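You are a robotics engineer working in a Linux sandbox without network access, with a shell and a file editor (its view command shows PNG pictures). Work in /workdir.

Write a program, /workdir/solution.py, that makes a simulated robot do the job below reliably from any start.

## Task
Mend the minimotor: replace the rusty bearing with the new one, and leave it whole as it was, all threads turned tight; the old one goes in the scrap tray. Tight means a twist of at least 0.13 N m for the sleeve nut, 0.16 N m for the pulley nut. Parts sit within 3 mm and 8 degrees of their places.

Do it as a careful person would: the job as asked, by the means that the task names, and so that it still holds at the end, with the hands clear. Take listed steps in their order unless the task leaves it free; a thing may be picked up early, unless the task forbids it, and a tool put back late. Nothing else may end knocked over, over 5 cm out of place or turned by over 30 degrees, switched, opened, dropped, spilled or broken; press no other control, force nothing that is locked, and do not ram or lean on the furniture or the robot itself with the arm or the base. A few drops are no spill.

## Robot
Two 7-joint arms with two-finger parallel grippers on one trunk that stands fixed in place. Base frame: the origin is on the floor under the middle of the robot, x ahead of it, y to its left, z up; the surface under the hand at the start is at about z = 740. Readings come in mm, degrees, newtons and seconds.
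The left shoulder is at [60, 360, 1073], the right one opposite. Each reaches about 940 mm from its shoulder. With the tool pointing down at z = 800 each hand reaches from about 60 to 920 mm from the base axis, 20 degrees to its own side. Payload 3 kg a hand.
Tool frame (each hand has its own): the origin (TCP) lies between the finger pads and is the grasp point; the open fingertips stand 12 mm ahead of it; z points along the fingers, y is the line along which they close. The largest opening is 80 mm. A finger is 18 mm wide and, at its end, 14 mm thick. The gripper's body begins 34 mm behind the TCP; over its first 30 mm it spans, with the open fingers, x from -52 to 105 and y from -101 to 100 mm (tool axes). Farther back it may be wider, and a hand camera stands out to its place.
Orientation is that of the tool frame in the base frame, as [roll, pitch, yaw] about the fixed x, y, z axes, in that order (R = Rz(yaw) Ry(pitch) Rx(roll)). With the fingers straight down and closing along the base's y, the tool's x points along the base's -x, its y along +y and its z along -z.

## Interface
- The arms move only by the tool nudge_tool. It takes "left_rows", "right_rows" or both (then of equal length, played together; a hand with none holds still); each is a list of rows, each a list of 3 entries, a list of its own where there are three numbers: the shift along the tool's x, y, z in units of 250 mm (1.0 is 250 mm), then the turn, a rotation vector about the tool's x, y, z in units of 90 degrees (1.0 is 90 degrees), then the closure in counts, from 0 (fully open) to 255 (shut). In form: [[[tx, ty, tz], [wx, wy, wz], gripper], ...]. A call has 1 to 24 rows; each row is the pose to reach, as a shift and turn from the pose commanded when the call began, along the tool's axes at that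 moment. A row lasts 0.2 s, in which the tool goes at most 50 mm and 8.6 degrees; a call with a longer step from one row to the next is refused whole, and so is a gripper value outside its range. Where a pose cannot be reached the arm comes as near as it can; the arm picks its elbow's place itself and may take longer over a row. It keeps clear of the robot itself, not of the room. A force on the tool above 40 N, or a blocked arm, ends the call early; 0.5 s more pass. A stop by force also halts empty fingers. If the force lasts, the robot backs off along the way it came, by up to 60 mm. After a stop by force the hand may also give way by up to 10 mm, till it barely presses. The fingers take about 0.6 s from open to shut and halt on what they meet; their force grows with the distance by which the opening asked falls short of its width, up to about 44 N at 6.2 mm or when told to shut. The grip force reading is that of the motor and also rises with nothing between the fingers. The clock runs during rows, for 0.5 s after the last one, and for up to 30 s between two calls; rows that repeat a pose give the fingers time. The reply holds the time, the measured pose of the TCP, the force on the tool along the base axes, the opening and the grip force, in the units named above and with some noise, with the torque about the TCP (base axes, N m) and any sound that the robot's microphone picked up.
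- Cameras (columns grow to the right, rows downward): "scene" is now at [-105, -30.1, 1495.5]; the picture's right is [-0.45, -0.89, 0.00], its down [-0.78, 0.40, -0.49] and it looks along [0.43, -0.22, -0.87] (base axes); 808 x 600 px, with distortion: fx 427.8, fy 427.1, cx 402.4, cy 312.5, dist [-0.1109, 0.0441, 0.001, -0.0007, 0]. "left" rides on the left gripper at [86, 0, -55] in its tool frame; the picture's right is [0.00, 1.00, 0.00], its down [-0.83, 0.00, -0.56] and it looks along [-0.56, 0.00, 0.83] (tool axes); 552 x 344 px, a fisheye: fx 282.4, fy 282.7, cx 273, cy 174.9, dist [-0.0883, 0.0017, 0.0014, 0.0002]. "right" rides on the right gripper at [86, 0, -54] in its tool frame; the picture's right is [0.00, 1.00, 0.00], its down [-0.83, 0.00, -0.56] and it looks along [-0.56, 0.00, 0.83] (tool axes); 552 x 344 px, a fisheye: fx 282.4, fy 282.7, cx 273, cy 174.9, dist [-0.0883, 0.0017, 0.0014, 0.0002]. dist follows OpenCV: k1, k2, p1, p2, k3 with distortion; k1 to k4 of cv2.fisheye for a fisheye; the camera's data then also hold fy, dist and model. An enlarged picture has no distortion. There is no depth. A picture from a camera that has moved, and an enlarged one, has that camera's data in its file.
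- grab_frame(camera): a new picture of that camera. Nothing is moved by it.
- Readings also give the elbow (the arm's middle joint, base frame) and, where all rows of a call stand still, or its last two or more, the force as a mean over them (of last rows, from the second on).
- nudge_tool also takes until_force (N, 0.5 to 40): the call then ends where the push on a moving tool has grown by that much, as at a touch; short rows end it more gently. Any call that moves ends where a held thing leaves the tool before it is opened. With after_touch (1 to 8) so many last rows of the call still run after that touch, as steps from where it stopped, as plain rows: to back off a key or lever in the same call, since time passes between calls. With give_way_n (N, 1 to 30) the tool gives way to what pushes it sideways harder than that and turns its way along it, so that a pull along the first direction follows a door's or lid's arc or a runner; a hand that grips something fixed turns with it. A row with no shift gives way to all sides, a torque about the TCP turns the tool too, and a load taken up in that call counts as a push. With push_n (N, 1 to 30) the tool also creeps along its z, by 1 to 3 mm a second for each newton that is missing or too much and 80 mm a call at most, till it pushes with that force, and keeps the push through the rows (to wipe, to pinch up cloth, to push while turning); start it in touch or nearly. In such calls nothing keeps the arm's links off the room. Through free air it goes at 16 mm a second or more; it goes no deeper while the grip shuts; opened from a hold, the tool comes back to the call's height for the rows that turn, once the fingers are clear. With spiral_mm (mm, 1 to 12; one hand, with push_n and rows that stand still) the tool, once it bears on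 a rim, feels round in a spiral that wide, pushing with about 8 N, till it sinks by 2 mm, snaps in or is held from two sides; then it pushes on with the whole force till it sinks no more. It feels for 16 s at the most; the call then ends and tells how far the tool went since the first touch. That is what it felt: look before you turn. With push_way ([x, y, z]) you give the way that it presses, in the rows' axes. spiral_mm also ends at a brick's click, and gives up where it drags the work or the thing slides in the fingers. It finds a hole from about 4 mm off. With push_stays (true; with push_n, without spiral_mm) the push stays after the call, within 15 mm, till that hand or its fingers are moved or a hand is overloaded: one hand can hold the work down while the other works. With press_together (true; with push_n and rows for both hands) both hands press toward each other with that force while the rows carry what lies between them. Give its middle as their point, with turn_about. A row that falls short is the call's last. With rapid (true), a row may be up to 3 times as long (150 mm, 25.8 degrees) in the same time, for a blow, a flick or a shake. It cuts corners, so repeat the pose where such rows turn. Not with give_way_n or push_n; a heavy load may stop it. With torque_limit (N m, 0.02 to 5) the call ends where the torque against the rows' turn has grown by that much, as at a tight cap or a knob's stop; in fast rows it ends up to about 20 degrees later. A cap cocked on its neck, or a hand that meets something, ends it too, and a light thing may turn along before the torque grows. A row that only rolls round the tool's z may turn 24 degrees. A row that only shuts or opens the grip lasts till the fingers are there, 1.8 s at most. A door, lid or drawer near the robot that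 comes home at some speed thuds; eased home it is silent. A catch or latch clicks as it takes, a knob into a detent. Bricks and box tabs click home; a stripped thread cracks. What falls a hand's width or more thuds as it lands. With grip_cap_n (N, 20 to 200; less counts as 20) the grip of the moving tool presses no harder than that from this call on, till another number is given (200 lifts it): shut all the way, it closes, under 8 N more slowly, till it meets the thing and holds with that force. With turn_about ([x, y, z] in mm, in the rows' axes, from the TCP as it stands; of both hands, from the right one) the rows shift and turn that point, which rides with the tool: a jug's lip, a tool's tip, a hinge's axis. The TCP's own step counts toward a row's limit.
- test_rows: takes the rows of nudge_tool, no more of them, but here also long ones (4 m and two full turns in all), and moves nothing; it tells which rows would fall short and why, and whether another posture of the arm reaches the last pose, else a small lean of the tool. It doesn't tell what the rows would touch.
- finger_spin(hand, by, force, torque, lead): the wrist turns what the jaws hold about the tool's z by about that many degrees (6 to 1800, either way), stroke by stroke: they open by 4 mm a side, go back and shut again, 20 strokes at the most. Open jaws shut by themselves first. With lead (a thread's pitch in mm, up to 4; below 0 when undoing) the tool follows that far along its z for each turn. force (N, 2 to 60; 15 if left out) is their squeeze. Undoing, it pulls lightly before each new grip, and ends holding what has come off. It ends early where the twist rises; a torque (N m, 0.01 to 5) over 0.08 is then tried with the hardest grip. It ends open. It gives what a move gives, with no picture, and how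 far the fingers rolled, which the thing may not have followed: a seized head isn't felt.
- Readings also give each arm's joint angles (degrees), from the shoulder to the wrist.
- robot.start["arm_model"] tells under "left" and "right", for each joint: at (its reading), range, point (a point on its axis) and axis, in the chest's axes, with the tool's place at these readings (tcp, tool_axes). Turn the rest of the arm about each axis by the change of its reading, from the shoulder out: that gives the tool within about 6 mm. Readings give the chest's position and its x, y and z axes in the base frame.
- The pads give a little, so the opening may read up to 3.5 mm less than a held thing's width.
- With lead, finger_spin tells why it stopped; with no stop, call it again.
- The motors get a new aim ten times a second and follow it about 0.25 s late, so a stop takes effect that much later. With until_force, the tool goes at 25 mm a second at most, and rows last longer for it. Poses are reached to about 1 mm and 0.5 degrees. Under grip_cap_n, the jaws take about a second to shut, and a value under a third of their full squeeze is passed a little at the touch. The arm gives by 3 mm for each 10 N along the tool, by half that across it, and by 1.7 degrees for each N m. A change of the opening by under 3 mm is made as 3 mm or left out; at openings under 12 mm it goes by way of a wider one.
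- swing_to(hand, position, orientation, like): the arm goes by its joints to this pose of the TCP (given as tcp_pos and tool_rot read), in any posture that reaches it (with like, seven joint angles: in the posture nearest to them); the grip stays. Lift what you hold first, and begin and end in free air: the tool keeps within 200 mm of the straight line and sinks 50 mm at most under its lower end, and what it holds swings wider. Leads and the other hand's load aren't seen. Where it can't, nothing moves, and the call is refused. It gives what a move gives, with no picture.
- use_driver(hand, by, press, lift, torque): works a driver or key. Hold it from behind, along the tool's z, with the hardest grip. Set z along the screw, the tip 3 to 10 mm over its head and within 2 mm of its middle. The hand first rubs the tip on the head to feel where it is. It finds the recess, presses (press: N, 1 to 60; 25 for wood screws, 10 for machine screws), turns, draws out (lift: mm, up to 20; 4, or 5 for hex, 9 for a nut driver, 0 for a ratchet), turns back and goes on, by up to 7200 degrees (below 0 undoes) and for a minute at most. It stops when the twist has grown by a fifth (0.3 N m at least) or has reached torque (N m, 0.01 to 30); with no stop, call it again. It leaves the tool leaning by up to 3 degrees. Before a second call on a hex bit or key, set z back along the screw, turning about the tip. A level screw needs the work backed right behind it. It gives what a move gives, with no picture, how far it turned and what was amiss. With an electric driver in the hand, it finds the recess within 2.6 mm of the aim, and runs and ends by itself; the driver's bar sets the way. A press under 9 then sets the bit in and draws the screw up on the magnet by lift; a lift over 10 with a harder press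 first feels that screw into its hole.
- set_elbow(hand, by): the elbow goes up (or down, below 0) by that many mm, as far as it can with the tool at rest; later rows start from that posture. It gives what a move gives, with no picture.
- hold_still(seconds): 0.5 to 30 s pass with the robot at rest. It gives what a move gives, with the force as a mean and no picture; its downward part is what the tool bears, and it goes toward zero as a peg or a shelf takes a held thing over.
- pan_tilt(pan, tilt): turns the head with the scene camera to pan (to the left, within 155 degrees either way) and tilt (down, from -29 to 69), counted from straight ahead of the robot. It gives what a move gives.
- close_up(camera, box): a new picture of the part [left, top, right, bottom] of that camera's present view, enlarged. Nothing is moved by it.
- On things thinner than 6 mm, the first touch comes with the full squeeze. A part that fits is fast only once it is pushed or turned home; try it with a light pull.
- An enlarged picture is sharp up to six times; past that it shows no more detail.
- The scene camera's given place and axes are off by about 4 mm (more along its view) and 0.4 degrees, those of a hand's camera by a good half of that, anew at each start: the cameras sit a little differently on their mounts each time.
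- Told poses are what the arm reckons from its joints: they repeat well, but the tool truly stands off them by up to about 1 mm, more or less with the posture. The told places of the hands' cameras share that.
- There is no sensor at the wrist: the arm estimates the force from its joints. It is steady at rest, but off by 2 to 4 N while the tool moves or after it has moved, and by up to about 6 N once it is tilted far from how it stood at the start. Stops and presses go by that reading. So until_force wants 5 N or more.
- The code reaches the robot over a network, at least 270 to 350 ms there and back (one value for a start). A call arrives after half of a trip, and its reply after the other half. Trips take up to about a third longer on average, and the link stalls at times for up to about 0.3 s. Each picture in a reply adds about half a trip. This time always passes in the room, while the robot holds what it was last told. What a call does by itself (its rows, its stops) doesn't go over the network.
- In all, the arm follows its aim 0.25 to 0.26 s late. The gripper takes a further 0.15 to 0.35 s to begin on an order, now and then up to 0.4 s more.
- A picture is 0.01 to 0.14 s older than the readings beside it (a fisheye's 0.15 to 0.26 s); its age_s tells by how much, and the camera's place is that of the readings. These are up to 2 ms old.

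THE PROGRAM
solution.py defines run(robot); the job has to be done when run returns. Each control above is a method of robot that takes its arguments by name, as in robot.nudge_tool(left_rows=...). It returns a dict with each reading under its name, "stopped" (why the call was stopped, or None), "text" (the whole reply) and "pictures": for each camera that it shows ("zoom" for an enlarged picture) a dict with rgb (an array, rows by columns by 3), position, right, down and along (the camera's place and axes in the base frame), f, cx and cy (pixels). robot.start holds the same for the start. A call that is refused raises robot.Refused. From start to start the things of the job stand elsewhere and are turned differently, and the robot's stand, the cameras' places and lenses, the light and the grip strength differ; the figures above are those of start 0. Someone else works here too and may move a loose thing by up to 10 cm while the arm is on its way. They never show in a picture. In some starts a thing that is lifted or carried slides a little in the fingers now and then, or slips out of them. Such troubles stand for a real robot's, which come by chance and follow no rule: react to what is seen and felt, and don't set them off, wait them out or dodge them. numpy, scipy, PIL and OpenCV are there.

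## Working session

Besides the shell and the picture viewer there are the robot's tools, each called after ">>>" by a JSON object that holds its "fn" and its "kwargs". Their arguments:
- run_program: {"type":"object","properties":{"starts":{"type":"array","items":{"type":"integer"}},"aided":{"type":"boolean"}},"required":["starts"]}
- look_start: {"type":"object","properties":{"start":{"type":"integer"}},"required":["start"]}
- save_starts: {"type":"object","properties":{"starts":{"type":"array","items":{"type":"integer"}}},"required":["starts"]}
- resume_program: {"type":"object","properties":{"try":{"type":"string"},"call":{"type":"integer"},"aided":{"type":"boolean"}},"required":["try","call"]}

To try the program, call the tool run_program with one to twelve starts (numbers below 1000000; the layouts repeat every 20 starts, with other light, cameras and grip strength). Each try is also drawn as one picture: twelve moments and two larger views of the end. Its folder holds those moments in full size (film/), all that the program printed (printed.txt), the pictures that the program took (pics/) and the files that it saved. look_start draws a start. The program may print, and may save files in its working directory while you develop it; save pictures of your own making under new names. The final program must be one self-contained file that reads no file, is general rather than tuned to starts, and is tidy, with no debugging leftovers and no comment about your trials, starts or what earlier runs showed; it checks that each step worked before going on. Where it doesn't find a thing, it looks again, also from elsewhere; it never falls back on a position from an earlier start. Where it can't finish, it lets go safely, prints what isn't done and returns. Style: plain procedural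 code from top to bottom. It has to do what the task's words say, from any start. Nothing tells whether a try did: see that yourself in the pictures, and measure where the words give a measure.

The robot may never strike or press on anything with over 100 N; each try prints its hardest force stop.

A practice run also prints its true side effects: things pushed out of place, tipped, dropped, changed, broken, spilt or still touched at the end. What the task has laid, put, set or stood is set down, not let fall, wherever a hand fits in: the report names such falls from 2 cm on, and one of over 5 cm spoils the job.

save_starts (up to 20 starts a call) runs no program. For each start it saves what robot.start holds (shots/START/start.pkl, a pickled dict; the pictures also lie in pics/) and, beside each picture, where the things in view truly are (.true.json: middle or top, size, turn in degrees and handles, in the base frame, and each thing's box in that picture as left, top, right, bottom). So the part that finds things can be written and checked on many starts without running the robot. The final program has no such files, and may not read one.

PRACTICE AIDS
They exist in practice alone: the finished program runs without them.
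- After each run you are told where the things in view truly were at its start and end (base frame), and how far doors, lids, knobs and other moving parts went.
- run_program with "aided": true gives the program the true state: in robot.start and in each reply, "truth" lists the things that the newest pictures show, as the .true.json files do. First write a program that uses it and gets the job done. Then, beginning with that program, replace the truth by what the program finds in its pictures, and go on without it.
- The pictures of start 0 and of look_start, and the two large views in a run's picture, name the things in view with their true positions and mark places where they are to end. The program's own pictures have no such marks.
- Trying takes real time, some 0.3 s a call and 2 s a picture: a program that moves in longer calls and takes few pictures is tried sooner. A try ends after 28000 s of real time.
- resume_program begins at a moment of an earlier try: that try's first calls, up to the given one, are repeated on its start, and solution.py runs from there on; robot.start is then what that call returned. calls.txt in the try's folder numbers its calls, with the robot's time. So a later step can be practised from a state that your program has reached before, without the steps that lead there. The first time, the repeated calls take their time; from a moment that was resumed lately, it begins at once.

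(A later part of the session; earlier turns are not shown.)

```bash
cd /workdir; sed -n 1,420p dev/main.py
```

```text
"""Mend the minimotor: strip it, swap the rusty bearing for the new one and build it up again.

The left hand takes the motor apart and parks the parts on the board; the right hand changes the
bearing. A part that gets away is looked for, stood up again if need be, and taken anew.

Lengths are in mm, angles in degrees. A hand's pose is [x, y, z, yaw, lean]. A thing's pose is
[x, y, z] of the middle of its foot, its turn about its own axis, its tilt, and that tilt's heading.
"""
import cv2
import numpy as np
from scipy.optimize import least_squares
from scipy.spatial.transform import Rotation

# ---------------------------------------------------------------- the kit's dimensions

BOARD_THICKNESS = 17
BOARD_TOP = 740.0 + BOARD_THICKNESS
BOARD_SIZE = (270, 660)
BOARD_TO_MOTOR = 10               # the motor's axis lies so far beyond the board's middle
TRAY_SIZE = (100, 120)
TRAY_RIM, TRAY_FLOOR = 22, 4      # heights from here on count from the board's top
BODY_TOP, SHAFT_TOP, STUD_TOP, STUD_RADIUS = 106, 179, 128, 45
PEGS = [(-92, 130, 2.2, 12), (-92, 182, 2.2, 12), (-98, 240, 3.6, 9), (60, 280, 5.6, 9)]   # x, y, radius, height
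TRAVEL = BOARD_TOP + 230          # at this height the fingers clear the motor
LEAN = 42                         # keeps the palm off the shaft when gripping low on it
PLAY = 10.5                       # the open jaws are so much wider than what they take
YAW_STEPS = range(-270, 271, 15)

# Profiles as (radius, height), round the section from the bore's foot.
NUT = [(4.3, 0), (7, 0), (7, 3.5), (13.8, 3.5), (13.8, 14.5), (4.6, 14.5), (4.3, 14.2)]
PULLEY = [(6.6, 0), (28.1, 0), (28.1, 1.4), (20, 7), (28.1, 12.6), (28.1, 14.1), (14, 14.1), (14, 23.1),
          (13.5, 23.8), (6.6, 23.8)]
COLLAR = [(6.6, 0), (12.1, 0), (12.1, 11.6), (11.8, 12), (7.5, 12), (6.6, 11.1)]
SLEEVE = [(2.8, 0), (5.9, 0), (5.9, 19.9), (9.8, 19.9), (9.8, 32), (3.15, 32), (2.8, 31.6)]
SHIELD = [(9.2, 27), (21, 27), (21, 0), (25, 0), (25, 6), (55.4, 6), (55.4, 12.2), (54.6, 14), (25.1, 14),
          (25.1, 30.4), (24.1, 32), (9.2, 32)]
BEARING = [(8.75, 1), (9.7, 0), (20, 0), (20, 12), (16.6, 12), (12.2, 12), (9.7, 12), (8.7, 11.4)]
VENTS = [(39.05 * np.cos(a), 39.05 * np.sin(a), 4.3)
         for a in np.radians([-54, -27, 0, 27, 54, 126, 153, 180, 207, 234])]
STUD_HOLES = [(0, STUD_RADIUS, 3.3), (0, -STUD_RADIUS, 3.3)]


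def make_parts():
    """The parts in the order in which they come off.

    home: the foot's place on the motor; mouth: the foot's height where it first meets a close fit;
    park: its place on the board; key: if it has a right turn, the angle after which that repeats.
    In the usual grip the TCP is `hold` over the foot, the hand stands at `yaw` and `lean`, and the
    jaws read `width`; waist is the height and width for other grips. A nut rises by `thread` on its
    thread, needs `turn` degrees to run down it, and gets `stroke` degrees from one twist of the wrist.
    """
    sleeve = dict(shape=SLEEVE, mouth=STUD_TOP, hold=35.5, yaw=-30, width=18.7, waist=(27, 18.7),
                  pitch=0.8, thread=5, turn=2200, stroke=120, tight=0.13)
    bearing = dict(shape=BEARING, home=(0, 0, 108), mouth=130, hold=17, yaw=-60, lean=LEAN, width=39,
                   waist=(8, 39), two_faced=True, hand="right")
    parts = {
        "pulley nut": dict(shape=NUT, home=(0, 0, 167), mouth=SHAFT_TOP, park=(100, 250), hold=14, yaw=30,
                           width=26.7, waist=(10, 26.7), pitch=1.25, thread=8, turn=2160, stroke=240, tight=0.16),
        "pulley": dict(shape=PULLEY, home=(0, 0, 142), mouth=167, park=(-35, 280), hold=28, yaw=0,
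                       width=27.5, waist=(7, 55), key=360),
        "collar": dict(shape=COLLAR, home=(0, 0, 130), mouth=167, park=(25, 240), hold=17.5, yaw=-90,
                       width=23, waist=(8, 23), two_faced=True),
        "left sleeve nut": dict(sleeve, home=(0, STUD_RADIUS, 112), park=(-30, 205)),
        "right sleeve nut": dict(sleeve, home=(0, -STUD_RADIUS, 112), park=(-35, 145)),
        "end shield": dict(shape=SHIELD, holes=VENTS + STUD_HOLES, home=(0, 0, 98), mouth=152, park=(55, 150),
                           hold=31.5, yaw=60, lean=LEAN, width=49.6, waist=(31.5, 49.6), key=180),
        "rusty bearing": dict(bearing),
        "new bearing": dict(bearing, blue=True),
    }
    return {name: {"name": name, "hand": "left", "lean": 0, "thread": 0, "at": None, "missed": [], **part}
            for name, part in parts.items()}


class Trouble(Exception):
    """A step didn't work."""


class Lost(Trouble):
    """A part isn't in the fingers, or not where it should be."""


# ---------------------------------------------------------------- geometry

def about(axis, angle):
    return cv2.Rodrigues(np.radians(np.multiply(axis, angle, dtype=float)))[0]


def turned(angle):
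    return about([0, 0, 1], angle)


def bearing_of(vector):
    return np.degrees(np.arctan2(vector[1], vector[0]))


def tool_axes(pose):
    """Fingers down; at yaw 0 the camera is on the robot's side, and a lean brings it on top."""
    return turned(pose[3]) @ about([0, 1, 0], pose[4]) @ np.diag([-1.0, 1.0, -1.0])


def thing_axes(pose):
    return turned(pose[5]) @ about([0, 1, 0], pose[4]) @ turned(pose[3] - pose[5])


def thing_pose(foot, axes):
    x, y, z = axes[:, 2]
    tilt, heading = bearing_of([z, np.hypot(x, y)]), bearing_of([x, y])
    return np.r_[foot, bearing_of(axes[:, 0] @ thing_axes([0, 0, 0, 0, tilt, heading])), tilt, heading]


def upright(x, y, z, turn=0.0):
    return np.array([x, y, z, turn, 0, 0], float)


def nudged(pose, by):
    """A thing's pose shifted along the base's axes and turned about its own."""
    return thing_pose(pose[:3] + by[:3], thing_axes(pose) @ about(by[3:], 1))


def wrapped(angle, period=360):
    return (angle + period / 2) % period - period / 2


def shifted(pose, by):
    return np.r_[pose[:3] + by, pose[3:]]


def raised(pose, by):
    return shifted(pose, [0, 0, by])


def at_height(pose, z):
    return raised(pose, z - pose[2])


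def apart(pose, other):
    return np.linalg.norm(pose[:2] - other[:2])


def spot(frame, x, y, z=0.0):
    """The pose of a place given in the axes of the motor, the board or the tray."""
    return shifted(frame, turned(frame[3]) @ [x, y, z])


def seen_from(frame, points):
    return (points - frame[:3]) @ thing_axes(frame)


def grid(reach, step, first=(1, 0, 0), second=(0, 1, 0)):
    line = np.arange(-reach, reach + step / 2, step)
    return line[:, None, None] * np.array(first) + line[None, :, None] * np.array(second)


def height_of(part):
    return max(z for _, z in part["shape"])


def radius_of(part):
    return max(r for r, _ in part["shape"])


def size_of(part):
    """The radius of the ball round a part."""
    return np.hypot(radius_of(part), height_of(part) / 2)


def on_axis(pose, height):
    return pose[:3] + height * thing_axes(pose)[:, 2]


def middle_of(part, pose):
    return on_axis(pose, height_of(part) / 2)


def centred(part, middle, axes):
    return thing_pose(middle - axes[:, 2] * height_of(part) / 2, axes)


def lowest(part, pose):
    tilt = np.radians(pose[4])
    return pose[2] + min(z * np.cos(tilt) - r * np.sin(tilt) for r, z in part["shape"])


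# ---------------------------------------------------------------- moving a hand

def make_hand(robot, name, side):
    hand = dict(name=name, side=side, opening=80, holds=None, lens=np.zeros(6),
                shoulder=np.array(robot.start["arm_model"][name]["point"][0]))
    take_readings(hand, robot.start)
    hand["aim"] = hand["tcp"], hand["axes"]
    camera = as_picture(robot.start["pictures"][name])
    hand["mount"] = dict(camera, position=(camera["position"] - hand["tcp"]) @ hand["axes"],
                         axes=hand["axes"].T @ camera["axes"])
    return hand


def take_readings(hand, reply):
    name = hand["name"]
    hand.update(tcp=np.array(reply[name + "_tcp_pos"], float), width=reply[name + "_width"],
                axes=Rotation.from_euler("xyz", reply[name + "_tool_rot"], degrees=True).as_matrix(),
                squeeze=reply[name + "_grip_force"], wrist=reply[name + "_joint angles"][6])


def azimuth(hand, place):
    return bearing_of(place[:2] - hand["shoulder"][:2])


def pose_of(hand):
    """The commanded pose; the wrist's angle tells which way round the yaw is wound."""
    tcp, axes = hand["aim"]
    wound = azimuth(hand, tcp) + hand["side"] * hand["wrist"]
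    return np.r_[tcp, wound + wrapped(bearing_of(axes[:, 1]) - 90 - wound), bearing_of([-axes[2, 2], axes[2, 0]])]


def in_units(hand, rows):
    """Rows of (shift, turn, opening) in mm and degrees as the robot takes them."""
    return {hand["name"] + "_rows": [
        [[float(s) / 250 for s in shift], [float(t) / 90 for t in turn], int(round(255 * (1 - opening / 80)))]
        for shift, turn, opening in rows]}


def play(robot, hand, rows, **options):
    """Run rows and keep track of the commanded pose, from which the next rows will count."""
    reply = robot.nudge_tool(**in_units(hand, rows), **options)
    take_readings(hand, reply)
    shift, turn, hand["opening"] = rows[-1]
    tcp, axes = hand["aim"]
    tcp, axes = tcp + axes @ shift, axes @ about(turn, 1)
    off = np.r_[hand["tcp"] - tcp, Rotation.from_matrix(hand["axes"] @ axes.T).as_rotvec(degrees=True)]
    if "spiral_mm" not in options:
        off = np.where(np.abs(off) > 1, off, 0.5 * off)
    hand["aim"] = tcp + off[:3], about(off[3:], 1) @ axes
    if hand["holds"] and not grips(hand):
        part, hand["holds"] = hand["holds"], None
        raise Lost(f"the {part['name']} slipped out")
    return reply


def grips(hand):
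    return hand["squeeze"] > 10 and abs(hand["width"] - hand["gauge"]) < 2.5


def still(hand, count):
    return [(np.zeros(3), np.zeros(3), hand["opening"])] * count


def line_to(start, goal, step, turn_step=8):
    count = max(np.linalg.norm(goal[:3] - start[:3]) / step, np.linalg.norm(goal[3:] - start[3:]) / turn_step)
    return list(np.linspace(start, goal, int(count) + 2)[1:])


def rows_for(hand, poses):
    tcp, axes = hand["aim"]
    return [((pose[:3] - tcp) @ axes, Rotation.from_matrix(axes.T @ tool_axes(pose)).as_rotvec(degrees=True),
             hand["opening"]) for pose in poses]


def slide(robot, hand, goal, step, **options):
    """Go straight towards a pose; tells whether that ended early, as at a touch."""
    while True:
        poses = line_to(pose_of(hand), goal, step)
        if play(robot, hand, rows_for(hand, (poses + [goal])[:20]), **options)["stopped"]:
            return True
        if len(poses) <= 20:
            return False


def move(robot, hand, goal, step=35):
    """Go straight to a pose through free air."""
    for _ in range(3):
        if slide(robot, hand, goal, step):
            raise Trouble(f"the {hand['name']} hand was stopped on its way")
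        if np.linalg.norm(hand["tcp"] - goal[:3]) < 3:
            return
    raise Trouble(f"the {hand['name']} hand doesn't reach {np.round(goal[:3])}")


def route(hand, goal):
    """Up, across and down; what is held upright goes no higher than it must to clear the shaft."""
    start, level = pose_of(hand), TRAVEL
    if apart(goal, start) < 10 and np.abs(goal[3:] - start[3:]).max() < 10:
        return [goal]
    if hand["holds"] and held_as_usual(hand):
        level = BOARD_TOP + SHAFT_TOP + 8 + max(16, start[2] - held_pose(hand)[2])
    rise = [at_height(start, level)] if start[2] < level - 2 else []
    return rise + ([at_height(goal, level), goal] if goal[2] < level else [goal])


def travel(robot, hand, goal):
    for pose in route(hand, goal):
        move(robot, hand, pose, 20 if hand["holds"] else 35)


def wrist_allows(hand, pose):
    return abs((pose[3] - azimuth(hand, pose)) * hand["side"] + 45) < 157


def reaches(robot, hand, goal):
    poses = [pose_of(hand)]
    for corner in route(hand, goal):
        poses += line_to(poses[-1], corner, 1000, 45)
    return "fall short" not in robot.test_rows(**in_units(hand, rows_for(hand, poses[1:])))["text"]


def set_jaws(robot, hand, opening):
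    if opening != hand["opening"]:
        play(robot, hand, [(np.zeros(3), np.zeros(3), opening)])


def open_jaws(robot, hand):
    hand["holds"] = None
    set_jaws(robot, hand, hand["gauge"] + PLAY)


def stand_by(robot, job, hand):
    """Wait above the board's end, out of the other hand's way and away from the wall."""
    travel(robot, hand, np.array([430, job["board"][1] + 330 * hand["side"], TRAVEL + 130, 0, 0]))


def note_grip(hand, pose):
    hand["grip"] = (pose[:3] - hand["tcp"]) @ hand["axes"], hand["axes"].T @ thing_axes(pose)


def held_pose(hand, pose=None):
    """The held part's pose: now, or with the hand at another pose."""
    tcp, tool = (hand["tcp"], hand["axes"]) if pose is None else (pose[:3], tool_axes(pose))
    foot, axes = hand["grip"]
    return thing_pose(tcp + tool @ foot, tool @ axes)


def pose_for(hand, place):
    """The hand's pose that stands the held part upright at a place, turned as the place is if it has a key."""
    part, (foot, axes) = hand["holds"], hand["grip"]
    pose = np.array([0, 0, 0, place[3] + part["yaw"], bearing_of([-axes[2, 2], axes[0, 2]])])
    if "key" in part:
        pose[3] += wrapped(place[3] - held_pose(hand, pose)[3], part["key"])
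    return shifted(pose, place[:3] - tool_axes(pose) @ foot)


def held_as_usual(hand):
    part = hand["holds"]
    x, y, z, yaw, lean = pose_for(hand, upright(0, 0, 0)) - [0, 0, part["hold"], part["yaw"], part["lean"]]
    return hand["gauge"] == part["width"] and np.hypot(x, y) < 4 and -3 < z < 8 and abs(yaw) < 25 and abs(lean) < 4.5


# ---------------------------------------------------------------- keeping the hand clear

def filled(x0, x1, y0, y1, z0, z1):
    return np.mgrid[x0:x1:5j, y0:y1:11j, z0:z1:5j].reshape(3, -1).T


HAND_BODY = np.concatenate([filled(-20, 20, -101, 101, -60, -34), filled(-32, 32, -101, 101, -150, -60),
                            filled(-52, -30, -25, 25, -84, -44), filled(30, 85, -5, 5, -100, -68),
                            filled(-55, 55, -55, 55, -260, -105)])
CAMERA_BODY = filled(-13, 13, -13, 13, -25, 0)
FINGER = np.concatenate([filled(-9, 9, 0, 15, -8, 12), filled(-9, 9, 0, 26, -34, -8)])


def hand_points(hand, pose, width):
    """Points that fill the hand, with its jaws open for that width."""
    finger = FINGER + [0, (width + PLAY) / 2, 0]
    camera = CAMERA_BODY @ hand["mount"]["axes"].T + hand["mount"]["position"]
    return np.concatenate([HAND_BODY, camera, finger, finger * [1, -1, 1]]) @ tool_axes(pose).T + pose[:3]


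def solids_of(part):
    """A solid is (pose, half length, half width, corner radius, height)."""
    return [] if part["at"] is None else [(part["at"], 0, 0, r, z) for r, z in part["shape"] if r > 9 and z > 0]


def obstacles(job, skipped):
    """The motor with its box and blocks, the pegs, the tray's walls and the other parts, as solids."""
    board, tray = job["board"], job["tray"]
    solids = [(board, 0, 0, radius, height) for radius, height in ((56, BODY_TOP), (6.3, 167), (4, SHAFT_TOP))]
    solids += [(spot(board, 65, 0), 15, 23, 0, 92)]
    solids += [(spot(board + [0, 0, 0, turn, 0, 0], 64.5, 0), 9, 14, 0, 30) for turn in (45, 135, 225, 315)]
    solids += [(spot(board, x, y), 0, 0, radius, height) for x, y, radius, height in PEGS]
    x, y = np.divide(TRAY_SIZE, 2) - 1.5
    for s in (1, -1):
        solids += [(spot(board, 0, s * STUD_RADIUS), 0, 0, 3, STUD_TOP),
                   (spot(tray, s * x, 0), 0, y, 1.5, TRAY_RIM), (spot(tray, 0, s * y), x, 0, 1.5, TRAY_RIM)]
    return solids + [solid for name, part in job["parts"].items() if name != skipped for solid in solids_of(part)]


def gap_to(solids, points):
    """About the least distance from the points to the solids; 0 or less for a point inside."""
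    gaps = [np.inf]
    for pose, length, width, radius, height in solids:
        x, y, z = np.abs(seen_from(pose, points) - [0, 0, height / 2]).T
        gaps.append(np.maximum(np.hypot((x - length).clip(0), (y - width).clip(0)) - radius, z - height / 2).min())
    return min(gaps)


def ground(job, points):
    """The height of the table, the board or the tray's floor under these points."""
    on_board = np.abs(seen_from(job["board"], points)[..., :2] + [BOARD_TO_MOTOR, 0]) < np.divide(BOARD_SIZE, 2)
    in_tray = np.abs(seen_from(job["tray"], points)[..., :2]) < np.divide(TRAY_SIZE, 2)
    return BOARD_TOP + np.where(in_tray.all(-1), TRAY_FLOOR, np.where(on_board.all(-1), 0, -BOARD_THICKNESS))


def clearance(job, part, pose, width):
    """The open hand's room, from the leaflet behind the board too; the ground and its own part may be nearer."""
    points = hand_points(job[part["hand"]], pose, width)
    x, y, z = seen_from(job["board"], points).T
    return min(np.max([155 + z / 2 - x, y - 175, z - 255], 0).min(), gap_to(obstacles(job, part["name"]), points),
               3 * (points[:, 2] - ground(job, points)).min(), 3 * gap_to(solids_of(part), points))


def best_choice(robot, job, part, choices, suits=lambda pose: True):
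    """Of (cost, pose, width) choices the cheapest that has room, is in reach and suits; a tight one costs more.

    Returns its pose and width, or None for both.
    """
    hand, best, least = job[part["hand"]], (None, None), np.inf
    for cost, pose, width in sorted(choices, key=lambda choice: choice[0]):
        if cost >= least:
            break
        gap = clearance(job, part, pose, width) if wrist_allows(hand, pose) else 0
        cost += 4 * max(0, 5.5 - gap)
        if gap > 1.5 and cost < least and reaches(robot, hand, pose) and suits(pose):
```

```bash
cd /workdir; sed -n 420,880p dev/main.py
```

```text
        if gap > 1.5 and cost < least and reaches(robot, hand, pose) and suits(pose):
            best, least = (pose, width), cost
    return best


# ---------------------------------------------------------------- pictures

def as_picture(data, lens=np.zeros(6)):
    axes = np.stack([data["right"], data["down"], data["along"]], 1)
    return corrected(dict(data, position=np.array(data["position"]), axes=axes), lens)


def corrected(picture, lens):
    """The picture with its camera shifted and turned along its own axes."""
    return dict(picture, position=picture["position"] + picture["axes"] @ lens[:3],
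                axes=picture["axes"] @ about(lens[3:], 1))


def project(picture, points):
    x, y, z = np.moveaxis((points - picture["position"]) @ picture["axes"], -1, 0)
    k = picture.get("dist")
    if picture.get("model") == "fisheye":
        radius = np.hypot(x, y) + 1e-9
        angle = np.arctan2(radius, z)
        scale = angle * np.polyval([k[3], k[2], k[1], k[0], 1], angle ** 2) / radius
    else:
        z = np.maximum(z, 1e-3)
        scale = 1 / z if k is None else np.polyval([k[4], k[1], k[0], 1], (x * x + y * y) / z ** 2) / z
    return np.stack([picture["f"] * x * scale + picture["cx"],
                     picture.get("fy", picture["f"]) * y * scale + picture["cy"]], -1)


def sample(image, pixels):
    pixels = pixels.clip(-9, 9999).astype(np.float32)
    return cv2.remap(image, pixels[..., 0], pixels[..., 1], cv2.INTER_LINEAR)


def look(robot, hand, point, radius):
    """An enlarged picture of a ball round a point, from the hand's camera."""
    mount = hand["mount"]
    camera = corrected(dict(mount, position=hand["tcp"] + hand["axes"] @ mount["position"],
                            axes=hand["axes"] @ mount["axes"]), hand["lens"])
    size = np.array(mount["rgb"].shape[1::-1])
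    half = int(np.clip(camera["f"] * radius / np.linalg.norm(point[:3] - camera["position"]), 50, size[1] / 2))
    u, v = (int(c) for c in np.clip(project(camera, point[:3]), half, size - half))
    reply = robot.close_up(camera=hand["name"], box=[u - half, v - half, u + half, v + half])
    return as_picture(reply["pictures"]["zoom"], hand["lens"])


def look_wide(robot, hand):
    return as_picture(robot.grab_frame(camera=hand["name"])["pictures"][hand["name"]], hand["lens"])


def paint(picture, low, high, least):
    """1 where the hue lies between low and high, -1 where it is another, 0 where all is grey."""
    hue, saturation, value = cv2.split(cv2.cvtColor(cv2.blur(picture["rgb"], (3, 3)), cv2.COLOR_RGB2HSV))
    same = ((2.0 * hue - low) % 360 < high - low) & (saturation > least)
    return (np.where(same, 1, -1) * ((saturation > 30) & (value > 35))).astype(np.float32)


def find_oblong(picture, painted, size, middle, reach, turns):
    """The pose of a level oblong of one colour, and how well it fits (1 at best)."""
    step = max(size) / 80
    places = middle[:3] + grid(reach, step)
    plan = sample(painted, project(picture, places))
    cells, best = grid(0.75 * max(size), step), (None, 0)
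    for turn in turns:
        out = (np.abs(cells @ turned(turn))[..., :2] - np.divide(size, 2)).max(-1) / step
        kernel = (np.clip(-out, -1, 1) * (np.abs(out) < 8)).astype(np.float32)
        score = cv2.filter2D(plan, -1, kernel / np.abs(kernel).sum(), borderType=cv2.BORDER_CONSTANT)
        if score.max() > best[1]:
            best = upright(*places.reshape(-1, 3)[score.argmax()], turn), score.max()
    return best


# ---------------------------------------------------------------- fitting edge models to pictures

def rim(radius, z, x=0.0, y=0.0):
    """A level circle as edges, each a point and a direction."""
    angle = np.linspace(0, 2 * np.pi, int(np.clip(5 * radius, 16, 64)), endpoint=False)
    c, s, zero = np.cos(angle), np.sin(angle), 0 * angle
    return np.stack([np.stack([x + radius * c, y + radius * s, zero + z], 1), np.stack([-s, c, zero], 1)], 1)


def vent_rims(z):
    return np.concatenate([rim(r, z, x, y) for x, y, r in VENTS])


def placed(edges, pose):
    return edges @ thing_axes(pose).T + np.stack([pose[:3], np.zeros(3)])


def outline(picture, part, pose):
    """The edges of a turned part that the camera sees, in the part's own axes."""
    shape = np.array(part["shape"], float)
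    eye = seen_from(pose, picture["position"])
    edges = [rim(r, z) for r, z in shape if r > 0] + [rim(r, 14, x, y) for x, y, r in part.get("holes", [])]
    distance, heading = np.hypot(*eye[:2]), np.arctan2(eye[1], eye[0])
    for (r, low), (next_r, high) in zip(shape, shape[1:]):
        if r == next_r and high > low + 2 and distance > r:
            for a in heading + np.arccos(r / distance) * np.array([-1, 1]):
                edges.append([[[r * np.cos(a), r * np.sin(a), z], [0, 0, 1]] for z in np.arange(low + 0.5, high)])
    edges = np.concatenate(edges)
    solid = np.zeros((400, 640), np.uint8)
    cv2.fillPoly(solid, [np.round(10 * shape + [0, 10]).astype(np.int32)], 1)
    rays = eye - edges[:, 0]
    rays /= np.linalg.norm(rays, axis=1, keepdims=True)
    sight = edges[:, None, 0] + rays[:, None] * np.arange(0.3, 70, 0.5)[:, None]
    cells = 10 * np.stack([np.hypot(sight[..., 0], sight[..., 1]), sight[..., 2] + 1], -1)
    return edges[~sample(cv2.erode(solid, np.ones((3, 3))), cells).any(1)]


def plain(part):
    return dict(part, holes=[])


def contrast(picture, pixels, normals, blur):
    """The squared contrast across and along edges that would lie at these pixels."""
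    layers = picture.setdefault("layers", {})
    if blur not in layers:
        image = cv2.GaussianBlur(np.log(picture["rgb"].astype(np.float32) + 25), (0, 0), blur) * blur / 8
        gx, gy = cv2.Sobel(image, cv2.CV_32F, 1, 0), cv2.Sobel(image, cv2.CV_32F, 0, 1)
        layers[blur] = np.dstack([(gx * gx).mean(2), (gx * gy).mean(2), (gy * gy).mean(2)])
    xx, xy, yy = np.moveaxis(sample(layers[blur], pixels), -1, 0)
    across = xx * normals[..., 0] ** 2 + 2 * xy * normals[..., 0] * normals[..., 1] + yy * normals[..., 1] ** 2
    return across, xx + yy - across


def edge_likeness(picture, pixels, normals, blur):
    """From 0 to 1, how clearly the picture has edges at these pixels with these normals."""
    across, along = contrast(picture, pixels, normals, blur)
    strength = np.sqrt(across + along + 1e-12)
    return (across - 3 * along).clip(0) / strength / (strength + 0.04)


def pixels_and_normals(picture, points, directions):
    pixels = project(picture, points)
    along = project(picture, points + 0.05 * directions) - pixels
    return pixels, along[..., ::-1] * [1, -1] / (np.linalg.norm(along, axis=-1, keepdims=True) + 1e-12)


def edge_scores(picture, edges, shifts):
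    """How well the edges lie on the picture's at each shift."""
    return np.concatenate([
        edge_likeness(picture, *pixels_and_normals(picture, edges[:, 0] + chunk[:, None], edges[:, 1]), 2).mean(1)
        for chunk in np.array_split(shifts, len(shifts) // 2000 + 1)])


def nearest_edges(picture, edges, reach):
    """For each edge, the picture's edge within so many pixels, its normal and a weight."""
    pixels, normals = pixels_and_normals(picture, edges[:, 0], edges[:, 1])
    steps = np.arange(-reach, reach + 0.01, 0.5)
    across, along = contrast(picture, pixels[:, None] + steps[:, None] * normals[:, None], normals[:, None], 1.2)
    strength = np.sqrt((across - 3 * along).clip(0))
    peaks = (strength[:, 1:-1] >= strength[:, :-2]) & (strength[:, 1:-1] > strength[:, 2:])
    k = (peaks * strength[:, 1:-1] * np.exp(-(steps[1:-1] / reach) ** 2)).argmax(1)
    i = np.arange(len(k))
    before, top, after = strength[i, k], strength[i, k + 1], strength[i, k + 2]
    found = peaks[i, k] & (top > 0.008)
    offsets = steps[k + 1] + found * 0.25 * (before - after) / np.minimum(before - 2 * top + after, -1e-9)
    return pixels + offsets[:, None] * normals, normals, found * top / (top + 0.03)


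def adjust(views, values, spread):
    """Robust fit of values that lie within about a spread of 0; views(values) gives (picture, edges) pairs.

    Returns the values and the share of the edges that were met.
    """
    firmness = np.array(spread, float) ** -2
    for reach in (6, 4, 3):
        pixels, normals, weights = map(np.concatenate, zip(*[nearest_edges(p, e, reach) for p, e in views(values)]))
        misses = [((np.concatenate([project(p, e[:, 0]) for p, e in views(values + probe)]) - pixels) * normals).sum(1)
                  for probe in 0.01 * np.eye(len(values) + 1, len(values), -1)]
        miss, slopes = misses[0], (np.array(misses[1:]) - misses[0]).T / 0.01
        change = np.zeros(len(values))
        for scale in (reach / 2, reach / 4, 0.7, 0.5, 0.5):
            trust = weights / (1 + ((miss + slopes @ change) / scale) ** 2) / 4
            change = -np.linalg.solve(slopes.T @ (slopes * trust[:, None]) + np.diag(firmness),
                                      slopes.T @ (trust * miss) + firmness * values)
        values = values + change
    return values, np.mean((np.abs(miss + slopes @ change) < 0.8) & (weights > 0))


def refine(views, guess, spread):
    """The pose near a guess at which the (picture, edges) pairs agree best, and the share of edges met."""
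    by, met = adjust(lambda by: [(p, placed(e, nudged(guess, by))) for p, e in views], np.zeros(6), spread)
    return nudged(guess, by), met


def best_places(picture, edges, guesses, shifts):
    """The three shifted guesses, a little apart, at which the edges lie best on the picture's."""
    shifts, few = shifts.reshape(-1, 3), edges[::len(edges) // 150 + 1]
    scores = np.array([edge_scores(picture, placed(few, guess), shifts) for guess in guesses])
    places = []
    while len(places) < 3 and scores.max() > 0:
        i, k = np.unravel_index(scores.argmax(), scores.shape)
        places.append(shifted(guesses[i], shifts[k]))
        scores[:, np.linalg.norm(shifts - shifts[k], axis=1) < 1.2] = 0
    return places or guesses[:1]


def best_fit(fits):
    return max(fits, key=lambda fit: fit[1], default=(None, 0))


def match(picture, edges, guesses, shifts, spread):
    """Search round guessed poses and refine the best; returns the pose and the share of edges met."""
    return best_fit(refine([(picture, edges)], place, spread) for place in best_places(picture, edges, guesses, shifts))


def spun(pose, turns):
    return [pose + [0, 0, 0, turn, 0, 0] for turn in turns]


def scan(picture, part, distance):
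    """Try a part's outline, seen from every side, all over a picture.

    Returns, for each of the best few places, the poses that suit it best.
    """
    cell, pad = picture["f"] * size_of(part) / distance / 18, 22
    pixels = cell * np.indices(np.array(picture["rgb"].shape[:2]) // cell + 1, float)[::-1].transpose(1, 2, 0)
    rows, columns = pixels.shape[:2]
    maps = [edge_likeness(picture, pixels, turned(a)[:2, 0], max(1.2, cell / 2)) for a in range(0, 180, 15)]
    maps = [np.pad((m + cv2.dilate(m, np.ones((3, 3)))).astype(np.float32), pad) for m in maps]
    ahead = picture["position"] + distance * picture["axes"][:, 2]
    scores, sides = [], []
    for tilt in range(0, 91 if "two_faced" in part else 181, 15):
        pose = centred(part, ahead, picture["axes"] @ about([0, 1, 0], 180 - tilt))
        edges = placed(outline(picture, plain(part), pose), pose)
        points, normals = pixels_and_normals(picture, *edges[::len(edges) // 120 + 1].transpose(1, 0, 2))
        for spin in range(0, 360, 15 if tilt % 180 else 360):
            cells = np.round((points - project(picture, ahead)) @ turned(spin)[:2, :2].T / cell + pad).astype(int)
            ways = np.round((bearing_of(normals.T) + spin) / 15).astype(int) % 12
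            scores.append(sum(maps[k][v:v + rows, u:u + columns] for (u, v), k in zip(cells, ways)) / len(ways))
            sides.append(picture["axes"] @ turned(spin) @ about([0, 1, 0], 180 - tilt))
    scores, places = np.array(scores), []
    tops = scores.max(0)
    for _ in range(4):
        v, u = np.unravel_index(tops.argmax(), tops.shape)
        cv2.circle(tops, (int(u), int(v)), 14, 0, -1)
        near = np.s_[max(0, v - 5):v + 6, max(0, u - 5):u + 6]
        local, poses = scores[:, near[0], near[1]].reshape(len(sides), -1), []
        for _ in range(5):
            i, k = np.unravel_index(local.argmax(), local.shape)
            x, y = (pixels[near].reshape(-1, 2)[k] - [picture["cx"], picture["cy"]]) / picture["f"]
            ray = picture["axes"] @ [x, y, 1]
            swing = about(np.cross(picture["axes"][:, 2], ray / np.linalg.norm(ray)), np.degrees(1))
            poses.append(centred(part, picture["position"] + distance * ray, swing @ sides[i]))
            local = local * (np.array(sides)[:, :, 2] @ sides[i][:, 2] < 0.8)[:, None]
        places.append(poses)
    return places


def fit_freely(pictures, part, pose):
    """A part's pose, free in place and tilt, as these pictures show it, and the share of edges met."""
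    for _ in range(3):
        pose, met = refine([(p, outline(p, plain(part), pose)) for p in pictures], pose, (5, 5, 5, 8, 8, 0.01))
    return pose, met


def mark_turn(picture, pose):
    """The pulley's turn as its white mark shows it, or None; at no turn the mark faces the robot."""
    angles = np.arange(-180, 180, 0.5)
    a, r = np.radians(angles), np.arange(17, 26)[:, None]
    ring = np.stack([-r * np.cos(a), -r * np.sin(a), 14 + 0 * r * a], -1)
    points = ring @ thing_axes(pose * [1, 1, 1, 0, 1, 1]).T + pose[:3]
    light = sample(picture["rgb"], project(picture, points)).mean(2).min(0)
    near = [np.roll(light, k) for k in range(-20, 21)]
    stands_out = np.mean(near[14:27], 0) - np.maximum(near[0], near[-1])
    if stands_out.max() < 25:
        return None
    off = wrapped(angles - angles[stands_out.argmax()])
    return angles[stands_out.argmax()] + off[(np.abs(off) < 10) & (stands_out > stands_out.max() / 2)].mean()


def with_turn(picture, part, pose):
    """The pose turned as the shield's holes or the pulley's mark show."""
    if "holes" in part:
        return match(picture, outline(picture, part, pose), spun(pose, range(-90, 90, 2)), grid(1, 0.5), KEYED)[0]
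    turn = mark_turn(picture, pose) if "key" in part else None
    return pose if turn is None else np.r_[pose[:3], turn, pose[4:]]


def is_blue(picture, pose):
    """Whether the new bearing's blue seal shows round a pose."""
    ring = placed(rim(14.4, 12), pose)[None, :, 0]
    return np.mean(sample(paint(picture, 195, 255, 80), project(picture, ring)) > 0.5) > 0.4


# ---------------------------------------------------------------- finding things

LEVEL = (5, 5, 0.3, 0.01, 0.01, 0.01)     # how far a pose may stray: a round thing at a known height
KEYED = (5, 5, 0.3, 0.01, 0.01, 5)        # the same with a turn that shows
FEW_EDGES = 0.28                          # with a smaller share of its edges met, a thing counts as not seen
MANY_EDGES = 0.42                         # with a greater one it is surely seen


def survey(robot):
    """The board and the tray, roughly, from the head's camera."""
    for pan, tilt in ((5, 50), (-20, 50), (30, 50), (5, 62), (5, 35)):
        robot.pan_tilt(pan=pan, tilt=tilt)
        picture = as_picture(robot.grab_frame(camera="scene")["pictures"]["scene"])
        board, fit = find_oblong(picture, paint(picture, 24, 64, 40), BOARD_SIZE,
                                 upright(500, 0, BOARD_TOP), 800, range(-44, 45, 2))
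        if fit > 0.4:
            tray = find_tray(picture, board, 500)
            if tray is not None:
                return spot(board, BOARD_TO_MOTOR, 0), tray
    raise Trouble("the board with the motor and the tray isn't in sight")


def find_tray(picture, near, reach):
    tray, fit = find_oblong(picture, paint(picture, -16, 14, 110), TRAY_SIZE,
                            at_height(near, BOARD_TOP + 0.7 * TRAY_RIM), reach, range(-90, 90, 5))
    return at_height(tray, BOARD_TOP) if fit > 0.35 else None


def calibrate(robot, hand, rough):
    """Look at the whole motor from all sides: that gives its pose and how the camera sits."""
    edges = np.concatenate([vent_rims(112), rim(13.8, 181.5), rim(9.8, 144, 0, STUD_RADIUS),
                            rim(9.8, 144, 0, -STUD_RADIUS)])
    pictures, seen = [], []
    for aside, height, wrist in ((0, 290, 20), (0, 230, 85), (0, 230, 20), (0, 230, -45), (0, 230, -110),
                                 (0, 230, -175), (70, 240, -100), (-70, 240, -60), (0, 290, -60)):
        yaw = azimuth(hand, rough) + hand["side"] * wrist
        travel(robot, hand, np.r_[rough[:3] + turned(yaw) @ [0, aside, height], yaw, 0])
        picture = look(robot, hand, raised(rough, 140), 80 if seen else 110)
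        shifts = np.array([grid(8 if seen else 30, 0.7) + [0, 0, z] for z in (-3, 0, 3)])
        pose, met = match(picture, edges, spun(rough, (0,) if seen else (-3, 0, 3)), shifts, (5, 5, 5, 0.01, 0.01, 5))
        if met > FEW_EDGES:
            pictures.append(picture)
            seen.append(project(picture, placed(edges, pose)[::8, 0]))
            rough = upright(*pose[:2], BOARD_TOP, pose[3]) if len(seen) == 1 else rough
    if len(seen) < 5:
        raise Trouble(f"the {hand['name']} camera doesn't make out the motor")

    def views(values):
        return [(corrected(p, values[:6]), placed(edges, rough + np.r_[values[6:], 0, 0])) for p in pictures]

    def misses(values):
        off = [(project(p, e[::8, 0]) - pixels).ravel() / 3 for (p, e), pixels in zip(views(values), seen)]
        return np.concatenate(off + [values / spread])

    spread = np.array([3, 3, 3, 0.3, 0.3, 0.3, 50, 50, 0.3, 10])
    values, met = adjust(views, least_squares(misses, np.zeros(10)).x, spread)
    if met < FEW_EDGES:
        raise Trouble(f"the {hand['name']} camera's views of the motor don't agree")
    hand["lens"], hand["motor"] = values[:6], rough + np.r_[values[6:], 0, 0]


def sight_motor(robot, hand, shield_on):
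    """Measure the motor's pose anew, for it has a little play between its blocks."""
    if shield_on:
        edges = vent_rims(112)
    else:
        studs = [rim(r, z, 0, s * STUD_RADIUS) for s in (1, -1) for r, z in ((1.5, STUD_TOP), (2.5, STUD_TOP - 1))]
        edges = np.concatenate(studs + [rim(r, 120) for r in (12.2, 16.6, 20)])
    picture = look(robot, hand, raised(hand["motor"], 115), 65)
    pose, met = match(picture, edges, spun(hand["motor"], range(-6, 7)), grid(3, 0.3), (5, 5, 0.05, 0.01, 0.01, 5))
    if met > FEW_EDGES:
        hand["motor"] = upright(*pose[:4])
    return met > FEW_EDGES


def sight_stud(robot, hand, place):
    """A place over a stud, set right by how the stud stands."""
    stud, foot = dict(shape=[(0, 0), (2.5, 0), (2.5, 15), (1.5, 16), (0, 16)]), hand["motor"][2] + STUD_TOP - 16
    guess = at_height(place, foot)
    picture = look(robot, hand, raised(guess, 8), 20)
    pose, met = match(picture, outline(picture, stud, guess), [guess], grid(1.5, 0.3), LEVEL)
    return np.r_[pose[:2], place[2:]] if met > FEW_EDGES else place


def sight(robot, hand, part, guess):
    """The pose of a part that stands near a guessed pose; None if it isn't seen there."""
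    picture = look(robot, hand, middle_of(part, guess), size_of(part) + 10)
    pose, met = match(picture, outline(picture, plain(part), guess), [guess], grid(6, 0.4), LEVEL)
    if met < 0.35 or is_blue(picture, pose) != ("blue" in part):
        return None
    return with_turn(picture, part, np.r_[pose[:2], guess[2:]])


def measure_grip(robot, hand):
    """See how the held part sits in the fingers, as it was taken or slid or tipped since; tells if it was seen."""
    part = hand["holds"]
    spread = (5, 5, 5, 2, 2, 3 if "holes" in part else 0.01)
    for _ in range(2):
        guess = held_pose(hand)
        picture = look(robot, hand, middle_of(part, guess), size_of(part) + 14)
        edges = outline(picture, part, guess)
        pose, met = match(picture, edges, [guess], grid(2, 0.2, *picture["axes"].T[:2]), spread)
        if met < 0.5:
            x, y, z = hand["axes"].T
            tipped = [thing_pose(hand["tcp"] + about(y, a) @ (guess[:3] - hand["tcp"]), about(y, a) @ thing_axes(guess))
                      for a in range(-20, 21, 5)]
            shifts = np.array([grid(9, 0.6, x, z) + aside * y for aside in (-1, -0.5, 0, 0.5, 1)])
            pose, met = best_fit([(pose, met + 0.05), match(picture, edges, tipped, shifts, spread)])
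        if met > 0.35:
            note_grip(hand, pose if "holes" in part else with_turn(picture, part, pose))
            return True
        play(robot, hand, still(hand, 2))
    return False


def view_from_above(robot, job, part, point, slant, radius):
    """A picture of a point from straight above, or slanted towards the motor; None if it is out of reach."""
    hand, choices = job[part["hand"]], []
    inwards = bearing_of(job["board"][:2] - point[:2]) if slant else pose_of(hand)[3]
    for yaw in YAW_STEPS:
        pose = np.array([0, 0, TRAVEL, yaw, 34 - slant])
        eye = pose[:3] + tool_axes(pose) @ hand["mount"]["position"]
        ray = tool_axes(pose) @ hand["mount"]["axes"][:, 2]
        pose[:2] = (point - eye + ray * (eye[2] - point[2]) / ray[2])[:2]
        choices.append((abs(wrapped(yaw - inwards)) + abs(yaw - pose_of(hand)[3]) / 4, pose, 69))
    pose, _ = best_choice(robot, job, part, choices)
    if pose is None:
        return None
    travel(robot, hand, pose)
    set_jaws(robot, hand, 80)
    return look(robot, hand, point, radius)


def credit(job, part, pictures, pose, met):
    """The share of edges met, less if the pose or the colour is unlikely."""
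    middle = middle_of(part, pose)
    others = [solid for other in job["parts"].values() if other is not part for solid in solids_of(other)]
    if lowest(part, pose) < ground(job, middle) - 2.5 or gap_to(others, middle[None]) < 0:
        return 0
    doubts = [any(is_blue(p, pose) for p in pictures) != ("blue" in part)]
    if part["shape"] is PULLEY:
        doubts.append(any(mark_turn(p, pose) is not None for p in pictures) != (pose[4] < 90))
    return met * 0.7 ** sum(doubts)


def sightings(robot, job, part, point):
    """What may be the part in the patch round a point, each seen from two sides, as (pose, credit)."""
    first = view_from_above(robot, job, part, point, 0, 75 + size_of(part))
    if first is None:
        return
    places = [[fit_freely([first], part, pose) for pose in poses]
              for poses in scan(first, part, np.linalg.norm(point - first["position"]))]
    for fits in sorted(places, key=lambda fits: -best_fit(fits)[1]):
        pose, met = best_fit(fits)
        if met < MANY_EDGES:
            return
        second = view_from_above(robot, job, part, middle_of(part, pose), 28, size_of(part) + 25)
        if second is None:
            continue
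        both = []
        for pose, _ in fits:
            ray = middle_of(part, pose) - first["position"]
            depths = np.arange(-0.12, 0.12, 0.001)[:, None] * ray
            for place in best_places(second, outline(second, plain(part), pose), [pose], depths):
                found = fit_freely([first, second], part, place)
                both.append((found[0], credit(job, part, [first, second], *found)))
        pose, met = best_fit(both)
        pose = centred(part, middle_of(part, pose), np.eye(3)) if pose[4] < 5 else pose
        yield with_turn(first, part, with_turn(second, part, pose)), met


def search(robot, job, part):
```

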